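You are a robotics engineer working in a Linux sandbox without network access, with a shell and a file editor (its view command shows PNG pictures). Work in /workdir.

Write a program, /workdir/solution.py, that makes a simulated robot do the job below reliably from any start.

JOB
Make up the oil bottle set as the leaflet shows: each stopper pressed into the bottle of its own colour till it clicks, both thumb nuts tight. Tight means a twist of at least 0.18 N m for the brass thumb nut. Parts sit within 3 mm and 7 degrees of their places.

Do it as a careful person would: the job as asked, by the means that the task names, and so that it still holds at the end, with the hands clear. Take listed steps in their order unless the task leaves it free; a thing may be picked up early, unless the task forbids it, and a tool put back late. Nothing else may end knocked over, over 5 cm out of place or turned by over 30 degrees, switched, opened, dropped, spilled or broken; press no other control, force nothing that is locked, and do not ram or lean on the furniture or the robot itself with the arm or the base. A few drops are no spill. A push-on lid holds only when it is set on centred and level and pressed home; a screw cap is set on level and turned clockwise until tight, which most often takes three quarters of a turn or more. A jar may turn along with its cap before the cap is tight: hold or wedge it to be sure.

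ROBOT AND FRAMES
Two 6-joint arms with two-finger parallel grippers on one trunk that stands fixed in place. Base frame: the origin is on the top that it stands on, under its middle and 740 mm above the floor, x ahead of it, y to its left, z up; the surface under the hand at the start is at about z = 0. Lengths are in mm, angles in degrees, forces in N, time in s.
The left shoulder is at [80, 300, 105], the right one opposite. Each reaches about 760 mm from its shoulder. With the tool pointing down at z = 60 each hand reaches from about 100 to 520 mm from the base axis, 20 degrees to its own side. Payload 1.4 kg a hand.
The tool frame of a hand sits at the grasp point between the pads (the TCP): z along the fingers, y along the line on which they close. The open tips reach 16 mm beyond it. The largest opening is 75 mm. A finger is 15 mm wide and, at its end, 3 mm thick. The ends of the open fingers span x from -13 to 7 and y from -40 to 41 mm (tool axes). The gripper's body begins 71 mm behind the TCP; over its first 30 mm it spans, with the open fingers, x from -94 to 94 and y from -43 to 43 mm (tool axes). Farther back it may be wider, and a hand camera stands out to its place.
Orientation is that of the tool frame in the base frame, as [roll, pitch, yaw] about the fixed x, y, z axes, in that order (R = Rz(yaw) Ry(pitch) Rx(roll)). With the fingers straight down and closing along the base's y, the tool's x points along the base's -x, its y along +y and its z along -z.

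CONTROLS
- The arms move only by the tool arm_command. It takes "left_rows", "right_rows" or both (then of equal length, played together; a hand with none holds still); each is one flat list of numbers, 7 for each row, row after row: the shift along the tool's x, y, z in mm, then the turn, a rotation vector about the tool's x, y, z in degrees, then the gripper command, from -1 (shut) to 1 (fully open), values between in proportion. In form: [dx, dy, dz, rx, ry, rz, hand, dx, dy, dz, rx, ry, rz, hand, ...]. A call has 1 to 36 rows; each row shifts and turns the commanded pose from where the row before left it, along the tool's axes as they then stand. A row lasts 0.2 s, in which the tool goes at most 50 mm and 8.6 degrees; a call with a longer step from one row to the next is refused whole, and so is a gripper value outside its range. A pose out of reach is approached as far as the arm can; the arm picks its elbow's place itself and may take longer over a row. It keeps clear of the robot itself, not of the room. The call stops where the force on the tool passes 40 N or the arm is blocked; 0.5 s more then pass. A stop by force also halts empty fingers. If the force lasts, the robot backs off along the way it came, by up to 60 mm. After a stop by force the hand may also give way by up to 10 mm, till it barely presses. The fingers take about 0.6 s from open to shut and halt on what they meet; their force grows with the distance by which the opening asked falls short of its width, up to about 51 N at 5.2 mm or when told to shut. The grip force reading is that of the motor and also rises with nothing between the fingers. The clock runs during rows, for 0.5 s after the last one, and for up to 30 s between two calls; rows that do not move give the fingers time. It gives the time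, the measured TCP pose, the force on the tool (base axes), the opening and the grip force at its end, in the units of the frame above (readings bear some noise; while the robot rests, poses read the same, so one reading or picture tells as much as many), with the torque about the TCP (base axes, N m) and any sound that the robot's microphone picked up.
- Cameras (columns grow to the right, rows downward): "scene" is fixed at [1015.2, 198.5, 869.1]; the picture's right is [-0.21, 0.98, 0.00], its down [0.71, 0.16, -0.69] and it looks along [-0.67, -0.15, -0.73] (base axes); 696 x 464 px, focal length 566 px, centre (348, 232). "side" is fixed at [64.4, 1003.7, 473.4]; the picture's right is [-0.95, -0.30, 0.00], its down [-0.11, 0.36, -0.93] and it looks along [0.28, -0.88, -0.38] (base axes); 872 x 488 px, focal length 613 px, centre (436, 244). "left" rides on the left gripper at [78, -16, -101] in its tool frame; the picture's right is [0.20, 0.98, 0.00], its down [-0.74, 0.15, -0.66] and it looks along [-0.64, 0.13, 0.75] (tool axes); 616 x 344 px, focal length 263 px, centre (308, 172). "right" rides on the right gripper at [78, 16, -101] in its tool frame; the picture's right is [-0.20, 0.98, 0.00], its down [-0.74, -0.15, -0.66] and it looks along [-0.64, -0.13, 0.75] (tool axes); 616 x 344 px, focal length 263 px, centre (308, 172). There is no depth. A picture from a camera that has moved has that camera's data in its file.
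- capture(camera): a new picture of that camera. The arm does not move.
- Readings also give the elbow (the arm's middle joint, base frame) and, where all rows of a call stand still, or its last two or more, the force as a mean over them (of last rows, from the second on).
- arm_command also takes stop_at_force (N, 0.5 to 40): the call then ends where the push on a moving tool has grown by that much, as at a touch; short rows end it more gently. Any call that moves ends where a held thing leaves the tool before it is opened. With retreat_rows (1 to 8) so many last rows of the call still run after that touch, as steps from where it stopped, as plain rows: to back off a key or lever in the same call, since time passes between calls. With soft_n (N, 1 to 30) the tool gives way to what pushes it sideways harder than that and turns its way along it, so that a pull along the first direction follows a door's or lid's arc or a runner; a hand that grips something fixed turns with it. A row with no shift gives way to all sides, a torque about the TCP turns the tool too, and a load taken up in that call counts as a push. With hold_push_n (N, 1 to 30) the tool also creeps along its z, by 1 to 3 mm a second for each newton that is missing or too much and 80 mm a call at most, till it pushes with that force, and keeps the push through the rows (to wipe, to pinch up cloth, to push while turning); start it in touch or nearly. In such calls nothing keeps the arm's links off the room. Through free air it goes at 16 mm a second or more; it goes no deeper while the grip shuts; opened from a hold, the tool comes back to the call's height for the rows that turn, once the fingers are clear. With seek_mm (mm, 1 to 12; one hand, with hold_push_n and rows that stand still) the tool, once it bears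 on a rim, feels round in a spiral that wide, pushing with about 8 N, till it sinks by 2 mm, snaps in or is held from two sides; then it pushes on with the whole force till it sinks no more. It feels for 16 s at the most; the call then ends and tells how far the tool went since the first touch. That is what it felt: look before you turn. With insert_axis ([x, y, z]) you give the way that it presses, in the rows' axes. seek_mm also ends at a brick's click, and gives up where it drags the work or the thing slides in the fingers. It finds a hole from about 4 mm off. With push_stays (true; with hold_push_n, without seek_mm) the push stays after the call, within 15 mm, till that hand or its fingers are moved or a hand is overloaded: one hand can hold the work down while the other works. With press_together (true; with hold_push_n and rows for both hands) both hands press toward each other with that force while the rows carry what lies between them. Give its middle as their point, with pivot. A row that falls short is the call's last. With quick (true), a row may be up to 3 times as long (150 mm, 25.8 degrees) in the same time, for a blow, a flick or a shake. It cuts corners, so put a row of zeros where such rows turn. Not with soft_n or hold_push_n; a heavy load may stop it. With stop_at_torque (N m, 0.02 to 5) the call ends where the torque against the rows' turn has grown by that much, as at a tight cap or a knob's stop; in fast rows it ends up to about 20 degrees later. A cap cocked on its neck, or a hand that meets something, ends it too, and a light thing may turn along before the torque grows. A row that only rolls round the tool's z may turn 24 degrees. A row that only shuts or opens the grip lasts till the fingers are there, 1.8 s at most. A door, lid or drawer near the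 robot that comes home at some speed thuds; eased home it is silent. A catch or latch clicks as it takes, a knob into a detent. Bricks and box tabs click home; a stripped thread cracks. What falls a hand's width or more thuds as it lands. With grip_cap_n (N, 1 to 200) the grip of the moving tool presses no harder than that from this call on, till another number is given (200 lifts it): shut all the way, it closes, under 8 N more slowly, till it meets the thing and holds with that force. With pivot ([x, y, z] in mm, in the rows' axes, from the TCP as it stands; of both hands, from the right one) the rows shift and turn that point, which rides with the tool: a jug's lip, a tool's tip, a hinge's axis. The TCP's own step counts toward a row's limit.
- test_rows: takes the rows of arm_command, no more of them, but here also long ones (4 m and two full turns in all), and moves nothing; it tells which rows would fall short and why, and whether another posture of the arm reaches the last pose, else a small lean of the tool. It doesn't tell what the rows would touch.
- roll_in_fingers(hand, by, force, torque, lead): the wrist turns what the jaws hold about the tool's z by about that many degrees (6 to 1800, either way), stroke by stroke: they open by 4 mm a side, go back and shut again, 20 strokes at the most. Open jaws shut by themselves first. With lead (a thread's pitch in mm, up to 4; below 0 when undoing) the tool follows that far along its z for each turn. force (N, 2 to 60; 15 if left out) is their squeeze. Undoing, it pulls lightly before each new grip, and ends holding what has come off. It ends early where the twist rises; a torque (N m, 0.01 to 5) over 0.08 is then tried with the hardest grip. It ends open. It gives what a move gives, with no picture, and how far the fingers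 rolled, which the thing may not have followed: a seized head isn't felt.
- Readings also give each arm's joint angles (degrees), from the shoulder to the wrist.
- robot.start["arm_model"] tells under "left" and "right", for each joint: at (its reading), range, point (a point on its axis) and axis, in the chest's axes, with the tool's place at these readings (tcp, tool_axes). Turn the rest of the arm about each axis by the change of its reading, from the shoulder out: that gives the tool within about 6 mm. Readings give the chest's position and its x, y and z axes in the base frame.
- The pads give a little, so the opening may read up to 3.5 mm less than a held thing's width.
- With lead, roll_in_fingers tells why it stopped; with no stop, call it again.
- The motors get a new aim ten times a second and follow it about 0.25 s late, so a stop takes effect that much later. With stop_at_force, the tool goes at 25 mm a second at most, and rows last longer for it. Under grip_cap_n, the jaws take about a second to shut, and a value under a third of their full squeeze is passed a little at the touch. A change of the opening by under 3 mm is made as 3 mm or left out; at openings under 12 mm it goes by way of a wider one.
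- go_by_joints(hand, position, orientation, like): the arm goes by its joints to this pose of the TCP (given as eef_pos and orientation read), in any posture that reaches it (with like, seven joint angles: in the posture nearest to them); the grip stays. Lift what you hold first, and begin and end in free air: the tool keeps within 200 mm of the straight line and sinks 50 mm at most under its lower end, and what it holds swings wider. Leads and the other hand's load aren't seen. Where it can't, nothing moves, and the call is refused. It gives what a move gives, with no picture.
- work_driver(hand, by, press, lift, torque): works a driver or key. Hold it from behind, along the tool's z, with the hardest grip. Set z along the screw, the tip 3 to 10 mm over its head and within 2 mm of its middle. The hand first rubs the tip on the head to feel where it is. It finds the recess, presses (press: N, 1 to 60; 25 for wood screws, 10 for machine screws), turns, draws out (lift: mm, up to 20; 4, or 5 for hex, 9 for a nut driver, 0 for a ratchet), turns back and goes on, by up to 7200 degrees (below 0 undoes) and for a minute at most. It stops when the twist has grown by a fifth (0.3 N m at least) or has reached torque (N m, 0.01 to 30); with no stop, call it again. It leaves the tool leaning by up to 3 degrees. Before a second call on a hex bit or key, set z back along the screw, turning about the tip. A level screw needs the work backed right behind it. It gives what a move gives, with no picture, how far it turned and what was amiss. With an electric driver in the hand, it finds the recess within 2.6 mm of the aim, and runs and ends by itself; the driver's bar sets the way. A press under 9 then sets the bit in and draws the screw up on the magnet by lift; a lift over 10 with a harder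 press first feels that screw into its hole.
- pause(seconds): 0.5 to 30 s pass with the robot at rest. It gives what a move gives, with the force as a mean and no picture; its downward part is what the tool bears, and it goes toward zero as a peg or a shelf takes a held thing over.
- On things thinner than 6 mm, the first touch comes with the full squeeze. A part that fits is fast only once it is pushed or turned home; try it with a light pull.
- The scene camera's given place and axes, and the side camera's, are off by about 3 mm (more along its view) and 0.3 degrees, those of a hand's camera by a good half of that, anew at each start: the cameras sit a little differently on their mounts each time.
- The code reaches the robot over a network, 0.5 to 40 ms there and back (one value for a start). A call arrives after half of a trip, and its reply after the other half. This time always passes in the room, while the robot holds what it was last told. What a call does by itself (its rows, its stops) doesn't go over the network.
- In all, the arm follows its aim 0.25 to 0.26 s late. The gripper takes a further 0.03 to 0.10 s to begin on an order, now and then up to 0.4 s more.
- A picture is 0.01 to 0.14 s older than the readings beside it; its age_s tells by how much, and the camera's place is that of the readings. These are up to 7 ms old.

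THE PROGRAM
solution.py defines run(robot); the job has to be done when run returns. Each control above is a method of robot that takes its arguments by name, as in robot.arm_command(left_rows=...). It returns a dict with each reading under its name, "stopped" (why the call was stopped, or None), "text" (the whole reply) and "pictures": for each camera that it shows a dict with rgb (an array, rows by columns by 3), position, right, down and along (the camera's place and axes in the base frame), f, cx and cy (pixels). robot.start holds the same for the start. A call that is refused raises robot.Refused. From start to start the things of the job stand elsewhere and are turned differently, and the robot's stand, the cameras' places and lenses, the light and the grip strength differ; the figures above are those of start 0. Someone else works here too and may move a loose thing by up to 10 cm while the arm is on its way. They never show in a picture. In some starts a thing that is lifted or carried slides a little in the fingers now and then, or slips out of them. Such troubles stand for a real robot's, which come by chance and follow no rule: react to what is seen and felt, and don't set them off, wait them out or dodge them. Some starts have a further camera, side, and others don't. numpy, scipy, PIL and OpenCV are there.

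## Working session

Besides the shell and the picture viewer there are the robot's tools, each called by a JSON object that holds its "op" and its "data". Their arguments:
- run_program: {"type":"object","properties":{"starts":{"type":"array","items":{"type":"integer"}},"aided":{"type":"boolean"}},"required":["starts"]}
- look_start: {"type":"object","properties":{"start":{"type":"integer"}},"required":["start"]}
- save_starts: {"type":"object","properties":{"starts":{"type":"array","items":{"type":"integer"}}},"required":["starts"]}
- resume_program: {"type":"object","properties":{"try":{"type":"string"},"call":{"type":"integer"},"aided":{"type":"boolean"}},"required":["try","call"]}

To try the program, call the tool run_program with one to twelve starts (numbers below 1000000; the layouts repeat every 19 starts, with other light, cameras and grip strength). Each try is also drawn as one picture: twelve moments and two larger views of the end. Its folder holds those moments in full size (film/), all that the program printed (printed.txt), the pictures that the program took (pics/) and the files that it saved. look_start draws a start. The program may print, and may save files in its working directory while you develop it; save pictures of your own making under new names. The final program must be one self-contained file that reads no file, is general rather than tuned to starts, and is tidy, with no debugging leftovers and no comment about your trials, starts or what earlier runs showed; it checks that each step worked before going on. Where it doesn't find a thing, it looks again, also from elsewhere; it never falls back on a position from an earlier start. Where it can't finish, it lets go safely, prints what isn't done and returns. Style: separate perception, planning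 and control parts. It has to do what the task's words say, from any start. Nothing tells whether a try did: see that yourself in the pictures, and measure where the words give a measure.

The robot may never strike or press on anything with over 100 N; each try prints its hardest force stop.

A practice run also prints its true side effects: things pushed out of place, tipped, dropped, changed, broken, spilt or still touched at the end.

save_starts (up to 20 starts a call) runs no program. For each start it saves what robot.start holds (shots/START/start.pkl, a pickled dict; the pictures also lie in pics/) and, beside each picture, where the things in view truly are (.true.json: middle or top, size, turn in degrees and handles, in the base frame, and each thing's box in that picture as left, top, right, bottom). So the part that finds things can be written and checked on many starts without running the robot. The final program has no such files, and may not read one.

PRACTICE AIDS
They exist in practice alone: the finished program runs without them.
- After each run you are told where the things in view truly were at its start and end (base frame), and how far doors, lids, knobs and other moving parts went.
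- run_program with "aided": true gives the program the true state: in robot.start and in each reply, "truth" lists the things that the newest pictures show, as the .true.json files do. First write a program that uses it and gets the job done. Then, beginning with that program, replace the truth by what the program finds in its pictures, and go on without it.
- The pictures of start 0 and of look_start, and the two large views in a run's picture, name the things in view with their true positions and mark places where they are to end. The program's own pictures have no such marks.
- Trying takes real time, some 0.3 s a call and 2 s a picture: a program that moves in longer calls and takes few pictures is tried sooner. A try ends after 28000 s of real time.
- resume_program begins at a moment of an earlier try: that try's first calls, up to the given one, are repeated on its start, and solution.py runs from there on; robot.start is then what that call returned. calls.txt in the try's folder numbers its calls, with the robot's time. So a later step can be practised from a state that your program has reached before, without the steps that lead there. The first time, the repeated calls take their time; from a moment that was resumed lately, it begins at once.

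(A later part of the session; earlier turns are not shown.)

```bash
cd /workdir; cat src/f_world.py
```

```text
# ======================================================================
# Perception: finding and following the things
# ======================================================================
TABLE_LOW, TABLE_HIGH = np.array([-80, -760]), np.array([680, 760])
GROUND = np.mgrid[-60:681:20, -680:681:20, 8:9].reshape(3, -1).T
PADS = (0, 0, 6)
MAST = chain_of_balls((0, 0, 20), (0, 0, 700), 22, 32) + np.outer(np.arange(22) < 3, (0, 0, 0, 24))


class Thing(Node):
    """A thing on the table.  Its freedom is the covariance of the way that it can be nudged,
    its leeway how many times that a seat or the fingers allow.  Its fumbles are the arms that
    failed at it, each with the pose of its tool."""

    def __init__(self, belief, name):
        super().__init__(belief, None, np.eye(4), np.zeros((6, 6)))
        self.name, self.kind = name, KINDS[name]
        self.found, self.met, self.credit, self.leeway = False, False, 0.0, 0
        self.freedom, self.fumbles = np.zeros((6, 6)), []

    def middle(self):
        return carry(self.where(), self.kind.middle)

    def carriers(self):
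        """The things that it rests on or in, from the lowest up."""
        return self.parent.carriers() + [self.parent] if isinstance(self.parent, Thing) else []

    def points(self):
        """Some points all over it, in the room."""
        return carry(self.where(), (3 * self.kind.bounds + self.kind.middle) / 4)

    def telling(self, covariance):
        """A covariance without the spin that doesn't show on a round thing."""
        shows = np.array([1, 1, self.kind.turns < 24, 1, 1, 1])
        return covariance * np.outer(shows, shows)

    def theories(self, nudges):
        """What may have become of it: by how many mm it was nudged, how it turned in its own axes
        (or None), and the covariance of that turn."""
        theories = [(nudge, None, 0) for nudge in nudges]
        if self.kind.turns == 4 and self.where()[2, 2] > 0.7 and not self.carriers() and nudges[-1]:
            theories += [(nudges[-1] / 2, turn(2, angle * RAD), spread((0, 0, 7), 0))
                         for angle in (15, -15, 30, -30, 45)]
        if self.kind.turns == 24 and isinstance(self.parent, Arm) and nudges[-1]:
            pads = inverse(self.pose) @ shift(*PADS)
            theories += [(0.7, pads @ turn(1, angle * RAD) @ inverse(pads),
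                          about(PADS, spread((0, 5, 0), (0.7, 0, 0.7)), self.pose))
                         for angle in (12, -12, 24, -24)]
        return theories

    def put(self, parent, pose, covariance, freedom, leeway=10):
        self.belief.reset(self, parent, pose, self.telling(covariance))
        self.found = self.met = True
        self.credit, self.freedom, self.leeway = 1.0, self.telling(freedom), leeway


def level_spread(pose, degrees, millimetres):
    """A covariance in a pose's axes, from standard deviations along those of the room."""
    back = adjoint(frame(pose[:3, :3].T))
    return back @ spread(np.array(degrees), np.array(millimetres)) @ back.T


def sliding(pose, degrees=1.0, millimetres=1.0):
    return level_spread(pose, (0, 0, degrees), (millimetres, millimetres, 0))


def about(point, covariance, pose):
    """A covariance of steps about a point in the tool's axes, in the axes of a held thing."""
    change = adjoint(inverse(pose) @ shift(*point))
    return change @ covariance @ change.T


class World:
    """The robot's picture of its table."""

    def __init__(self, robot):
        self.robot, self.belief = robot, Belief()
        self.arms = {name: Arm(self.belief, name, robot.start) for name in SIDES}
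        self.cameras = {name: Camera(self.belief, data, self.arms.get(name))
                        for name, data in robot.start["pictures"].items()}
        names = ["caddy", "rack", "rest", "block", "leaflet", "pale divider", "dark divider", "handle",
                 *[colour + " bottle" for colour in COLOURS], *["collar"] * 4, *["nut"] * 2,
                 *[colour + " stopper" for colour in COLOURS]]
        self.things = [Thing(self.belief, name) for name in names]
        self.pictures_taken, self.pictures, self.blanks = 0, [], []
        self.coverage = np.zeros(len(GROUND))

    def __getitem__(self, name):
        return self.named(name)[0]

    def named(self, name):
        return [thing for thing in self.things if thing.name == name]

    def known(self):
        return [thing for thing in self.things
                if thing.found and all(carrier.found for carrier in thing.carriers())]

    def riders(self, thing):
        return [other for other in self.things if other.found and thing in other.carriers()]

    def partner(self, arm):
        return next(other for other in self.arms.values() if other is not arm)

    def read(self, readings):
        for arm in self.arms.values():
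            arm.read(readings)

    def fence(self):
        """The corners of the ground that the arms stay over: a little more than the things take
        up, as a wall may stand beside them."""
        places = np.array([(580, -300), (0, 0)] + [thing.middle()[:2] for thing in self.known()
                                                   if thing.name != "leaflet"])
        low, high = places.min(0), places.max(0)
        return ((-220, min(low[1] - 130, (low[1] + high[1]) / 2 - 590)),
                (high[0] + 70, max(high[1], 600) + 150))

    def robot_balls(self, arm, joints=None):
        middles, radii = arm_balls(arm.side, arm.bent(arm.joints if joints is None else joints),
                                   hand_balls(arm.side, round(arm.opening)))
        return np.c_[middles, radii]

    def photograph(self, name):
        camera = self.cameras[name]
        picture = camera.develop(self.robot.capture(camera=name)["pictures"][name])
        balls = np.vstack([MAST] + [self.robot_balls(arm)[:LINK_COUNT - 4 if arm is camera.parent else None]
                                    for arm in self.arms.values()])
        picture.balls = np.c_[carry(inverse(camera.where()), balls[:, :3]), 0.85 * balls[:, 3]]
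        self.pictures_taken += 1
        return picture

    def faces(self, name, thing, reach=np.inf):
        """Whether a thing lies within a camera's picture, and no farther off than so much."""
        camera = self.cameras[name]
        points = carry(inverse(camera.where()), thing.points())
        return Lens(camera.data, []).shows(points).any() and np.linalg.norm(points.mean(0)) < reach

    def scenery(self, picture, but=()):
        """The kinds of the known things and their poses in a picture's axes."""
        back = inverse(picture.camera.where())
        return [(thing.kind, back @ thing.where()) for thing in self.known() if thing not in but]

    def register(self, picture):
        """Brings a poorly known camera pose near the truth by all known things at once."""
        pose, covariance = self.belief.expect(None, picture.camera)
        if np.trace(covariance[:3, :3]) < (0.9 * RAD) ** 2:
            return
        seen = self.scenery(picture)
        whole = Contour(picture, KINDS["nut"].shape, shift(z=-100))
        for thing, (kind, place) in zip(self.known(), seen):
            others = [other for other in seen if other[1] is not place]
            whole.absorb(Contour(picture, kind.shape, place, others, int(kind.size / 2)), place)
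        if len(whole) > 80:
            found, score = search(whole, np.eye(4), covariance, 3000)
            fit = Fit(whole, found, np.eye(4), covariance, (5, 4, 3))
            if score > 0.35:
                step = step_between(fit.pose, np.eye(4))
                rough = fit.information / 30
                self.belief.observe(None, picture.camera, nudged(pose, step), rough)

    def contour(self, picture, thing, pose):
        """What a picture should show of a thing at a pose in the camera's axes."""
        riders, change = self.riders(thing), pose @ inverse(thing.where())
        others = [(rider.kind, change @ rider.where()) for rider in riders]
        return Contour(picture, thing.kind.shape, pose, others + self.scenery(picture, [thing, *riders]))

    def view_of(self, picture, thing):
        """A thing's contour where it is expected, or None if the picture shows too little of it."""
        contour = self.contour(picture, thing, self.belief.between(picture.camera, thing)[0])
        if len(contour) < 20:
            return None
        close = np.linalg.norm(carry(contour.pose, contour.points), axis=1).min() < 170
        return contour if contour.share > 0.12 or close and thing.name == "caddy" else None

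    def measure(self, contour, thing, nudge):
        """Fits a thing to a picture and takes that in.  Gives the fit, or None if it is poor."""
        picture = contour.picture
        pose, covariance = self.belief.expect(picture.camera, thing)
        if not contour.suits(pose):
            contour = self.contour(picture, thing, pose)
        if len(contour) >= 20:
            start = search(contour, pose, covariance, 1200 + int(60 * nudge))[0]
            if not contour.suits(start):
                contour = self.contour(picture, thing, start)
        if len(contour) < 20:
            return None
        fit = Fit(contour, start, pose, covariance)
        if fit.merit() < 0.5 or fit.length < 9 + nudge or fit.painted() < 0.15:
            return None
        self.belief.observe(picture.camera, thing, *fit.measurement())
        return fit

    def follow(self, pictures, thing, nudges=(0, 3)):
        """Fits a known thing to pictures of one moment, if need be allowing that it was nudged by
        some mm.  For each picture it gives the fit, False where the thing doesn't show as it
        should, or None without a good view."""
        views = [view for view in (self.view_of(picture, thing) for picture in pictures) if view]
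        verdicts = dict.fromkeys(pictures)
        if not views:
            return verdicts
        share, weights = max(view.share for view in views), np.sqrt([view.length() for view in views])
        weights /= weights.sum()
        leeway = np.inf if thing.parent is None else thing.leeway
        if thing.parent and all(view.picture.is_far_from(thing) for view in views):
            leeway = 0
        nudges = sorted({min(nudge, leeway, np.inf if share > 0.12 else 2) for nudge in nudges})
        inertia = 0.12 * weights.max() ** 2 * bool(thing.parent or share < 0.3)
        best = before = self.belief.snapshot()
        merit, found = 0.5, [None] * len(views)
        for nudge, change, looseness in thing.theories(nudges):
            cost = 0.06 * np.log1p(nudge) + 0.05 * (change is not None) + inertia * bool(nudge)
            if merit + cost > 0.9 or merit > 0.78 - inertia:
                continue
            if change is not None:
                self.belief.recast(thing, change)
            self.belief.loosen(thing, thing.freedom * (nudge ** 2 + 0.003) + looseness)
            fits = [self.measure(view, thing, nudge) for view in views]
            worth = weights @ [fit.merit() if fit else 0.35 for fit in fits] - cost
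            if any(fits) and (worth > merit or not cost):
                best, merit, found = self.belief.snapshot(), max(worth, merit), fits
            self.belief.restore(before)
        self.belief.restore(best)
        for view, fit in zip(views, found):
            verdicts[view.picture] = fit or (False if view.share > 0.45 else None)
        return verdicts

    def steady(self, picture, but, count):
        """Steadies a camera's pose by some large things that stand in its picture."""
        self.register(picture)
        back, sizes = inverse(picture.camera.where()), {}
        for thing in self.known():
            points = carry(back @ thing.where(), (thing.kind.bounds + thing.kind.middle) / 2)
            if thing not in but and thing.parent is None and thing.name != "leaflet":
                sizes[thing] = picture.shows(points).mean() * thing.kind.size / np.linalg.norm(points[0])
        for thing in sorted(sizes, key=sizes.get, reverse=True)[:count]:
            if sizes[thing] > 0.1:
                self.follow([picture], thing, (0,))

    def look(self, names, *focus, extras=2, nudges=(0, 3)):
        """Takes pictures with these cameras and follows some things in them.  Gives for each thing
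        its best fit, False if it is missing, or None if no camera has a good view of it."""
        self.pictures, verdicts = [self.photograph(name) for name in names], {}
        for picture in self.pictures:
            self.steady(picture, focus, extras)
        for thing in focus:
            base = verdicts.get((thing.carriers() or [None])[0], dict.fromkeys(self.pictures, True))
            verdicts[thing] = self.follow(
                [picture for picture, fit in base.items()
                 if fit or fit is None and not picture.is_far_from(thing)], thing, nudges)
        self.verdicts = verdicts
        return [max(fits.values(), key=lambda fit: fit.matched if fit else -(fit is None), default=None)
                for fits in verdicts.values()]

    def guesses(self, picture, kind, shape, rest, near):
        """Poses, in the room, at which a kind of thing roughly matches a picture; best first."""
        camera, (mark, paint) = picture.camera.where(), kind.mark
        blur = 2 if kind.size < 100 else 4
        pixels = np.argwhere(picture.blurred(paint, blur)[::blur + 1, ::blur + 1].T > 0.2) * (blur + 1)
        rays = picture.rays(pixels) @ camera[:3, :3].T
        mark = carry(rest, mark)
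        places = camera[:3, 3] + rays * (mark[2] - camera[2, 3]) / np.minimum(rays[:, 2:], -1e-3)
        far = TABLE_HIGH + (150 if kind is KINDS["leaflet"] else 0, 0)
        keep = ((places[:, :2] > TABLE_LOW) & (places[:, :2] < far)).all(1)
        if near is not None:
            keep &= np.linalg.norm(places[:, :2] - near[:2], axis=1) < near[2]
        back, others = inverse(camera), self.scenery(picture)
        keep[keep] = picture.shows(carry(back, places[keep]))
        keep[keep] = unhidden(carry(back, places[keep]), others)
        places, tiles = places[keep], pixels[keep] // (24 * blur) @ (1, 100)
        upright = rest[2, 2] > 0.99
        yaws = np.arange(0, 360 / kind.turns if upright else 360, 30 if blur == 2 else 12) * RAD
        if kind is KINDS["leaflet"]:
            yaws = np.arange(-126, -50, 6) * RAD
        found = []
        for tile in np.unique(tiles):
            best = (0.15, None)
            for yaw in yaws:
                poses = moved(turn(2, yaw) @ moved(rest, -mark), places[tiles == tile])
                contour = Contour(picture, shape, back @ poses[len(poses) // 2], most=50)
                if contour.share > 0.3:
                    scores = contour.scores(back @ poses, blur) * contour.share ** 0.3
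                    best = max(best, (scores.max(), poses[scores.argmax()]), key=lambda item: item[0])
            if best[1] is not None:
                found.append(best)
        return [pose for _, pose in sorted(found, key=lambda item: -item[0])]

    def find(self, picture, name, near=None):
        """Looks over a picture, or near a place (x, y, radius), for the missing things of a name."""
        missing, kind = [thing for thing in self.named(name) if not thing.found], KINDS[name]
        if not missing:
            return
        camera, doubt = self.belief.expect(None, picture.camera)
        shape, fits = kind.shape if missing[0].met else kind.loaded, []
        riders = [(rider.kind, inverse(missing[0].where()) @ rider.where())
                  for rider in self.riders(missing[0])]
        for rest, odds in zip(kind.rests[:1], (1, 0.85, 0.85, 0.85)):
            for guess in self.guesses(picture, kind, shape, rest, near)[:len(missing) + 3]:
                pose = inverse(camera) @ guess
                back = adjoint(inverse(pose))
                wide = sliding(guess, 10 if kind.size < 100 else 5, 6) + back @ doubt @ back.T
                start = search(Contour(picture, shape, pose), pose, wide)[0]
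                others = self.scenery(picture) + [(rider, start @ place) for rider, place in riders]
                contour = Contour(picture, shape, start, others)
                if len(contour) > 20 and contour.share > (0.2 if riders else 0.35):
                    fit = Fit(contour, start, pose, wide)
                    score = contour.scores(fit.pose[None], 1)[0]
                    if fit.matched > 0.6 and fit.painted() > 0.35 and score > 0.5 and fit.length > 10:
                        fits.append((odds * score * contour.share ** 0.3, guess, fit))
        for _, guess, fit in sorted(fits, key=lambda item: -item[0]):
            place = camera @ fit.pose
            refuted = fit.pose[2, 3] > 400 and any(
                blank == name and np.linalg.norm(place[:2, 3] - at[:2]) < 18 for blank, at in self.blanks)
            if missing and not refuted and self.is_vacant(kind, place):
                missing.sort(key=lambda thing: np.linalg.norm(thing.middle() - place[:3, 3]))
                self.admit(missing.pop(0), guess, picture, fit)

    def is_vacant(self, kind, pose):
        points = carry(pose, np.vstack([kind.middles, (kind.bounds + kind.middle) / 2]))
        return all(thing.kind.distance(carry(inverse(thing.where()), points)).min() > -1
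                   for thing in self.known()) and np.hypot(*pose[:2, 3]) > 60

    def admit(self, thing, guess, picture, fit):
        """Takes a thing that was found, and what it carries, into the filter."""
        lying, before, met = guess[2, 2] < 0.99, thing.where(), thing.met
        doubt = level_spread(guess, 0.5 if lying else 0.05, 0.3 if lying else 0.05)
        thing.put(None, guess, sliding(guess, 30, 50) + doubt, sliding(guess, 50 / thing.kind.size))
        self.belief.observe(picture.camera, thing, *fit.measurement())
        if met and thing.kind.turns == 2 and dot(before[:3, 0], thing.pose[:3, 0]) < 0:
            self.belief.recast(thing, turn(2, np.pi))
        for name, at in () if met else thing.kind.carries:
            self[name].put(thing, shift(*at), spread((1.5, 0.1, 0.4), (0.8, 0.6, 0.2)),
                           spread((1, 0.1, 0.3), (1, 0.5, 0.1)))

    def lose(self, thing):
        """Notes that a thing isn't where it was taken to be; it stays an obstacle on the table."""
        fallen = thing.parent is not None
        self.belief.hand_over(thing, None)
        thing.found = False
        if fallen:
            thing.pose = moved(thing.pose, -UP * carry(thing.pose, thing.kind.bounds)[:, 2].min())
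        self.coverage *= ramp(np.linalg.norm(GROUND - thing.middle(), axis=1), 120, 400)

    def note_grasp(self, arm, thing, hold):
        """Notes that the fingers centre a thing and turn it square to them as they shut."""
        before = self.belief.between(arm, thing)[0]
        spins = thing.kind.turns > 2 and abs(hold[2, 1]) < 0.5
        if spins:
            hold = turn(2, yaw_of(inverse(before) @ inverse(hold))) @ hold
        step = step_between(np.eye(4), before @ hold) * (0, 1, 0, 1, 0, 1)
        pose = nudged(np.eye(4), step) @ inverse(hold)
        doubt = about(PADS, spread((0.8, 2, 0.8), (1.2, 0.5, 1.2)), pose)
        freedom = spread((0.2, 1, 0.2), (0.25, 0.1, 0.25))
        for way in arm.where()[2, :3], pose[:3, 2]:
            freedom[3:, 3:] += 0.3 * np.outer(*[way * (1, 0, 1)] * 2)
        thing.put(arm, pose, doubt + spread((0, 0, 3 * spins), 0), about(PADS, freedom, pose))

    def note_touch(self, arm):
        """Allows for what gives way when an arm bears down on something."""
        arm.strain(1.5)

    def note_bump(self, thing, seat):
        """Allows for what may shift when a held thing bears on the rim of a seat."""
        self.belief.loosen(thing, thing.freedom * 0.5)
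        self.belief.loosen(seat.support, seat.support.freedom * 0.1)

    def note_inside(self, thing, seat):
        """Notes that a held thing is within its play of a seat, sideways."""
        pose = self.belief.between(seat.support, thing)[0]
        pose[:2, 3] = seat.pose[:2, 3]
        self.belief.observe(seat.support, thing, pose,
                            np.diag([0, 0, 0, 1, 1, 0]) / (0.3 + 0.7 * seat.play) ** 2)

    def note_release(self, thing, seat, spin):
        """Notes that a thing lies in a seat, turned so about its own z."""
        pose = seat.pose @ spin
        loose = sliding(pose, 60 * seat.play / thing.kind.size, seat.play)
        tipping = level_spread(pose, (0.3, 0.3, 0), (0.3, 0.3, 0.6))
        if seat.support is None:
            self.belief.hand_over(thing, None)
            change = step_between(pose, thing.pose)
            turned = np.arctan2(dot(change[:3], pose[2, :3]), 1)
            pose = frame(turn(2, turned)[:3, :3] @ pose[:3, :3], (*thing.pose[:2, 3], pose[2, 3]))
            thing.put(None, pose, loose + tipping * 0.1, sliding(pose, 50 / thing.kind.size))
        else:
            thing.put(seat.support, pose, loose + tipping * 0.2, loose, 1)

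    def note_turn(self, nut, seat, angle):
        """Notes that a nut was turned down its thread."""
        left = nut.pose[2, 3] - seat.pose[2, 3] + THREAD_LENGTH
        nut.pose = nut.pose @ shift(z=-np.clip(left, 0, THREAD_PITCH * angle / (2 * np.pi)))
        self.belief.loosen(nut, spread(0, (0, 0, 0.3)))

    def judge(self, thing, fit):
        """Keeps count of how often a thing was seen and missed, and gives it up if need be."""
        if fit is not None:
            thing.credit = min(thing.credit + 1, 3) if fit else thing.credit - 1.2
        if thing.credit < 0:
            self.lose(thing)

    def recheck(self, name, thing, extras=2):
        """Looks at a thing on the table from near, and afresh round it if it doesn't show as it
        should.  Tells whether it is found; None without a good view."""
        fit = self.look([name], thing, extras=extras, nudges=(0, 3, 10))[0]
        if fit is None or fit and fit.matched > 0.75:
            return fit and True
        thing.found = False
        self.find(self.pictures[0], thing.name, (*thing.middle()[:2], 25 if fit else 140))
        if not thing.found and not fit:
            self.blanks.append((thing.name, thing.where()[:3, 3]))
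            self.lose(thing)
        thing.found |= bool(fit)
        return thing.found

    def inspect(self, name):
        """Takes a picture, checks all known things in it and looks for the missing ones."""
        self.look([name], extras=3)
        picture, fits = self.pictures[0], {}
        for thing in self.known():
            if all(fits.get(carrier) for carrier in thing.carriers()[:1]):
                nudges = (0, 3, 12, 45) if thing.kind.size > 150 else (0, 3)
                fits[thing] = self.follow([picture], thing, nudges)[picture]
                if thing.parent is None:
                    self.judge(thing, fits[thing])
        for thing in {thing.name: thing for thing in self.things}.values():
            if thing.met or thing.name not in ("pale divider", "dark divider", "handle"):
                self.find(picture, thing.name)
        seen = carry(inverse(picture.camera.where()), GROUND)
        sharpness = np.minimum(picture.focal / np.linalg.norm(seen, axis=1), 1) ** 2
        self.coverage += sharpness * (picture.shows(seen) & unhidden(seen, self.scenery(picture)))
        return picture

    def unseen_place(self):
        """The middle of the part of the table where missing things most likely lie."""
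        likely = np.exp(-((np.abs(GROUND[:, :2] - (340, 0)) / (330, 600)) ** 4).sum(1))
        for thing in self.things:
            if thing.met and not thing.found:
                likely += 8 * np.exp(-(np.linalg.norm((GROUND - thing.middle())[:, :2], axis=1) / 90) ** 2)
        for thing in self.known():
            likely *= thing.kind.distance(carry(inverse(thing.where()), GROUND)) > 4
        likely *= np.exp(-4 * self.coverage) * (np.hypot(GROUND[:, 0], GROUND[:, 1]) > 60)
        nearness = np.exp(-(cdist(GROUND, GROUND) / 90) ** 2)
        weights = likely * nearness[(nearness @ likely).argmax()]
        return GROUND[np.argsort(-weights)[:14]]

    def label_votes(self, picture):
        """Above zero if the picture shows the caddy's label along its -y, below zero if along +y."""
        caddy, votes = self["caddy"], 0.0
        pose = self.belief.between(picture.camera, caddy)[0]
        others = self.scenery(picture, [caddy])
        for side in (-1, 1):
            redness = []
            for xs in ((-15, -9, -3, 3, 9, 15), (-46, -40, -34, 34, 40, 46)):
                points = carry(pose, [(x, 68.5 * side, z) for x in xs for z in (23, 26, 29)])
                facing = dot(unit(points), pose[:3, 1] * side) < -0.2
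                points = points[facing & picture.shows(points) & unhidden(points, others)]
                if len(points) > 5:
                    tones = sample(picture.tones(), picture.project(points)[None])[0]
                    redness.append(np.median(tones[:, 1] + 0.5 * tones[:, 2]))
            if len(redness) == 2:
                votes -= side * np.clip((redness[0] - redness[1] - 0.2) / 0.15, -1, 1)
        return votes
```

```bash
cd /workdir; cat src/g_plan.py src/h_control.py
```

```text
# ======================================================================
# Planning: room to move in, and ways through it
# ======================================================================
FAR = 45.0
JOINT_WEIGHTS = np.array([1.0, 1.0, 0.9, 0.6, 0.5, 0.35])


class Space:
    """The room that an arm has, with its fingers so far open and a load (kind, pose in the tool).

    Obstacles are pairs of kind and pose.  The other arm is in any of some postures, or parked."""

    def __init__(self, world, arm, obstacles, opening, load=None, postures=()):
        self.arm, self.load, self.opening = arm, load, round(opening)
        self.most_lean = load[0].most_lean * RAD if load else 0
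        self.held = hand_balls(arm.side, self.opening)
        self.tips = LINK_COUNT + np.flatnonzero(self.held[:, 2] > -10)
        if load:
            balls = load[0].balls
            self.held = np.vstack([self.held, np.c_[carry(load[1], balls[:, :3]), balls[:, 3]]])
        self.obstacles = [(kind, inverse(pose), carry(pose, kind.bounds)) for kind, pose in obstacles]
        other = world.partner(arm)
        self.balls = [MAST, foot_balls(other.side)]
        for joints in postures if len(postures) else [parking(other.side)]:
            balls = world.robot_balls(other, joints)
            self.balls.append(np.vstack([balls[:LINK_COUNT], balls[LINK_COUNT::2] + (0, 0, 0, 15)]))
        self.low, self.high = world.fence()
        self.work = load if load and load[0].size > 150 else None

    def around(self, kind, pose):
        """From now on the arm's links keep clear of a thing that the hand is to hold there."""
        self.work = (kind, pose) if kind.size > 150 else None
        return self

    def clearance(self, joints):
        """How far the arm stays from everything at these readings, up to FAR."""
        shape, joints = joints.shape[:-1], joints.reshape(-1, 6)
        result = np.full(len(joints), -99.0)
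        usable = np.flatnonzero(joint_room(joints) > 0)
        for part in np.array_split(usable, len(usable) // 500 + 1) if len(usable) else ():
            result[part] = self.gaps(joints[part]).min(1)
        return np.minimum(result, FAR).reshape(shape)

    def gaps(self, joints):
        """The clearance of each ball of the arm, for each set of readings."""
        middles, radii = arm_balls(self.arm.side, self.arm.bent(joints), self.held)
        middles = carry(self.arm.base(), middles)
        gaps = middles[..., 2] - radii
        gaps[:, self.tips] += 10
        walls = np.minimum(middles[..., :2] - self.low, self.high - middles[..., :2]).min(-1)
        gaps = np.minimum(gaps, walls - radii + 15)
        low, high = middles - (radii + FAR)[:, None], middles + (radii + FAR)[:, None]
        lowest, highest = low.min(1), high.max(1)

        def near(points):
            least, most = points.min(0), points.max(0)
            rows = np.flatnonzero(((lowest < most) & (highest > least)).all(1))
            row, ball = np.nonzero(((low[rows] < most) & (high[rows] > least)).all(2))
            return rows[row], ball

        for kind, back, bounds in self.obstacles:
            at = near(bounds)
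            gaps[at] = np.minimum(gaps[at], kind.distance(carry(back, middles[at])) - radii[at[1]])
        for balls in self.balls:
            at = near(np.vstack([balls[:, :3] - balls[:, 3:], balls[:, :3] + balls[:, 3:]]))
            apart = (cdist(middles[at], balls[:, :3]) - balls[:, 3]).min(1)
            gaps[at] = np.minimum(gaps[at], apart - radii[at[1]] - 10)
        if self.work:
            kind, pose = self.work
            pose = self.arm.tool_at(joints) @ pose if self.load else pose
            apart = kind.distance(carry(inverse(pose), middles[:, :LINK_COUNT])) - radii[:LINK_COUNT]
            gaps[:, :LINK_COUNT] = np.minimum(gaps[:, :LINK_COUNT], apart)
        own = np.concatenate([np.tile(foot_balls(self.arm.side)[:, :3], (len(joints), 1, 1)),
                              middles[:, :5]], 1)
        bulk = LINK_COUNT + np.flatnonzero(self.held[:, 3] > 4)
        apart = np.linalg.norm(middles[:, bulk, None] - own[:, None], axis=-1).min(-1)
        gaps[:, bulk] = np.minimum(gaps[:, bulk], apart - radii[bulk] - 36)
        return np.c_[gaps, 4 + 2 * room_to_itself(self.arm.side, joints, self.opening)]

    def lean(self, joints):
        """By how much the load leans from upright."""
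        return np.arccos(np.clip(self.arm.tool_at(joints)[..., 2, :3] @ self.load[1][:3, 2], -1, 1))


def joint_distance(first, second):
    return np.linalg.norm((first - second) * JOINT_WEIGHTS, axis=-1)


LIFTS = np.array([(0, -1, 0, 0, 0, 0), (0, 0, -1, 0, 0, 0), (0, -1, 0.7, 0, 0, 0),
                  (0, -0.4, -0.8, 1.2, 0, 0)])


def within_range(joints, room=0.1 * RAD):
    return np.clip(joints, JOINT_LOW + room, JOINT_HIGH - room)


def stations(start, goal, count, width):
    """Joint angles that a way might pass: some lifted off its ends, and some at random."""
    random = np.random.default_rng(count)
    lifts = np.vstack([LIFTS * size * RAD for size in (5, 11, 19, 30)])
    part = np.clip(random.uniform(-0.3, 1.3, (count, 1)), 0, 1)
    scatter = random.normal(size=(count, 6)) * random.uniform(0, width * RAD, (count, 1))
    scatter += LIFTS[random.integers(0, 4, count)] * random.uniform(0, 2 * width * RAD, (count, 1))
    return within_range(np.vstack([start + lifts, goal + lifts,
                                   start + (goal - start) * part + scatter]), 1.5 * RAD)


def find_way(space, start, goal):
    """Waypoints in joint space that lead to the goal with room to spare; None if none is found."""
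    ends = np.array([start, goal])
    at_ends = space.gaps(ends)
    at_ends = np.minimum(at_ends - 1, at_ends * 0.8)
    least_room = min(joint_room(ends).min(), 0) - 0.1 * RAD
    most_lean = max(space.most_lean, space.lean(ends).max() + 2 * RAD) if space.most_lean else 0

    def want(joints, margin):
        """How much room is lacking at each of these joint angles; near the ends less will do."""
        away = joint_distance(joints[:, None], ends)[..., None] / RAD
        lack = (np.minimum(margin, (at_ends + 0.6 * away).min(1)) - space.gaps(joints)).max(1)
        lack = np.maximum(lack, (least_room - joint_room(joints)) / RAD)
        return np.maximum(lack, (space.lean(joints) - most_lean) / RAD) if most_lean else lack

    for margin, count, width in ((22, 0, 0), (22, 200, 14), (15, 600, 25), (9, 900, 30), (4, 999, 15)):
        nodes = stations(start, goal, count, width)
        nodes = np.vstack([ends, nodes[want(nodes, margin + 4) < 0][:160]])
        lengths = joint_distance(nodes[:, None], nodes)
        costs, checked = lengths + 0.08, set()
        for _ in range(100):
            total, before = dijkstra(costs, indices=0, return_predecessors=True)
            if not np.isfinite(total[1]):
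                break
            route = [1]
            while route[0] != 0:
                route.insert(0, before[route[0]])
            for edge in sorted(set(zip(route[:-1], route[1:])) - checked):
                joints = np.linspace(*nodes[list(edge)], int(lengths[edge] / (1.5 * RAD)) + 3)
                lack = want(joints, margin)
                if lack.max() > 0:
                    away = joint_distance(nodes, joints[lack.argmax()])
                    costs += 0.15 * (away[:, None] + away < 1.02 * lengths)
                    costs[edge] = costs[edge[::-1]] = np.inf
                    break
                checked.add(edge)
            else:
                return nodes[route[1:]]
    return None


def parking(side):
    """Joint angles at which an arm is high out of the other one's way."""
    return np.array([20 * side, -25, -25, -10, 0, 0]) * RAD


def facing(side, place):
    """Joint angles at which the hand's camera roughly faces a place on the table."""
    ahead, aside = place[0] - 60, place[1] - 300 * side
    return np.array([np.arctan2(aside, max(ahead, 60)), (np.hypot(ahead, aside) - 380) / 400,
                     0.1, -0.4, 0, 0])


def lookout(side):
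    """Joint angles from which the hand's camera overlooks its side of the table."""
    return np.array([10 * side, -46, 16, -4, -30 * side, 90 * side]) * RAD
# ======================================================================
# Control: driving the arms
# ======================================================================
STICKING = np.array([0.18, 0.3, 0.25, 0.3, 0.25, 0.22]) * RAD
FADING = (2.2, -2.0, 1.7, -1.45, 1.2, -1.0, 0.8, -0.55, 0.3, 0)


class Setback(Exception):
    """A step went wrong in a way that a new attempt may mend."""


class Hand:
    """Drives one arm through joint angles, given as its readings should show them.

    The joints stick and trail their command, so fine moves shake them a little and lead them
    by the lag that was last seen."""

    def __init__(self, robot, world, arm):
        self.robot, self.world, self.arm = robot, world, arm
        self.aim, self.width, self.lag = arm.reading.copy(), 75.0, np.zeros(6)
        self.weight, self.sounds = 0.0, []

    def joints(self):
        return joints_for(self.arm.side, self.arm.reading)

    def command(self):
        return joints_for(self.arm.side, self.aim)

    def send(self, joints, width=None, **options):
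        """Plays commanded joint angles, one set a row; tells whether all rows were played."""
        if not np.isfinite(joints).all():
            raise Setback("that is out of the %s arm's reach" % self.arm.name)
        self.width = float(np.clip(self.width if width is None else width, 0, 75))
        rows, aims = [], [self.aim]
        for aim in tool_pose(self.arm.side, np.array(joints)):
            size = np.linalg.norm(step_between(aims[-1], aim).reshape(2, 3), axis=1)
            for left in range(int(max(size / (8.4 * RAD, 49))) + 1, 0, -1):
                step = step_between(aims[-1], aim) / left
                angles, way = (step[:3] / RAD).round(2), step[3:].round(1)
                rows.append([*way, *angles, self.width / 37.5 - 1])
                aims.append(nudged(aims[-1], np.r_[angles * RAD, way]))
        for first in range(0, len(rows), 36):
            flat = np.ravel(rows[first:first + 36]).tolist()
            reply = self.robot.arm_command(**{self.arm.name + "_rows": flat}, **options)
            self.world.read(reply)
            self.aim = aims[min(first + 36, len(rows))]
            self.sounds += re.findall(r"\w+", str(reply.get("heard", "")))
            say(*[line for line in reply["text"].split("\n") if "heard" in line or "stopped" in line or "out of reach" in line])
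            if reply["stopped"]:
                self.anchor(reply)
                raise Setback("the %s arm was %s" % (self.arm.name, reply["stopped"]))
            if "out of reach" in reply["text"]:
                self.anchor(reply)
                return False
        return True

    def anchor(self, reply):
        """Makes the command known again, after the robot has cut some rows short."""
        name, self.aim = self.arm.name, self.arm.reading.copy()
        with contextlib.suppress(self.robot.Refused):
            self.world.read(self.robot.go_by_joints(
                hand=name, position=list(reply[name + "_eef_pos"]),
                orientation=list(reply[name + "_orientation"]),
                like=list(reply[name + "_joint angles"])))

    def led(self, joints, push=0.0):
        """The command that holds these angles against the load's weight and pushes down there."""
        force = np.multiply.outer(push - self.weight, UP)
        return joints + self.lag - giving_way(self.arm.side, joints, force)

    def travel(self, path, width=None, pace=1.0):
        """Goes briskly through waypoints, easing into each."""
        rows, start = [], self.command()
        for end in self.led(np.asarray(path)):
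            poses = tool_pose(self.arm.side, np.linspace(start, end, 12))
            steps = np.linalg.norm(step_between(poses[:-1], poses[1:]).reshape(-1, 2, 3), axis=2)
            count = int(17 / pace * (steps / (8 * RAD, 44)).max()) + 2
            part = np.linspace(0, 1, count + 1)[1:, None]
            rows += list(start + (end - start) * part ** 2 * (3 - 2 * part))
            start = end
        self.send(rows + rows[-1:], width)
        if self.distance_to(path[-1]) > 25:
            raise Setback("the %s arm was held up on its way" % self.arm.name)

    def distance_to(self, joints):
        """How far the hand is from its pose at these joint angles, in mm, turning counted in."""
        step = step_between(self.arm.reading, tool_pose(self.arm.side, np.nan_to_num(joints)))
        return np.linalg.norm(step[3:]) + 100 * np.linalg.norm(step[:3])

    def check_near(self, target):
        """Fine moves aren't planned round obstacles, so they have to be short."""
        if self.distance_to(target) > 75:
            raise Setback("the %s hand is too far from its work" % self.arm.name)

    def settle(self, target, width=None, strength=1.0):
        """Goes the short way to joint angles in free air and shakes the joints into place."""
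        self.check_near(target)
        goal = self.led(target)
        way = np.where(goal > self.command(), 1, -1)
        count = int(joint_distance(target, self.joints()) / (1.5 * RAD))
        rows = list(np.linspace(self.command(), goal, count + 1)[1:])
        rows += [goal + way * STICKING * size for size in FADING if abs(size) <= 2.2 * strength]
        if self.send(rows, width):
            self.lag += 0.3 * np.clip(target - self.joints(), -0.4 * RAD, 0.4 * RAD)

    def glide(self, targets, width=None, shake=1.3, push=0.0):
        """Goes through joint angles, one set a row, keeping the joints from sticking."""
        self.check_near(targets[0])
        signs = (-1) ** (np.arange(len(targets))[:, None] + np.array([0, 0, 1, 0, 0, 1]))
        goals = self.led(targets, push)
        rows = list(goals + signs * STICKING * shake)
        tail = [goals[-1] + signs[-1] * STICKING * shake * size for size in (-0.7, 0.4, 0)]
        return self.send(rows + (tail if shake else rows[-1:]), width)

    def grip(self, width, force=200):
        return self.send([self.command()] * (4 if width or force == 200 else 6), width, grip_cap_n=force)
```

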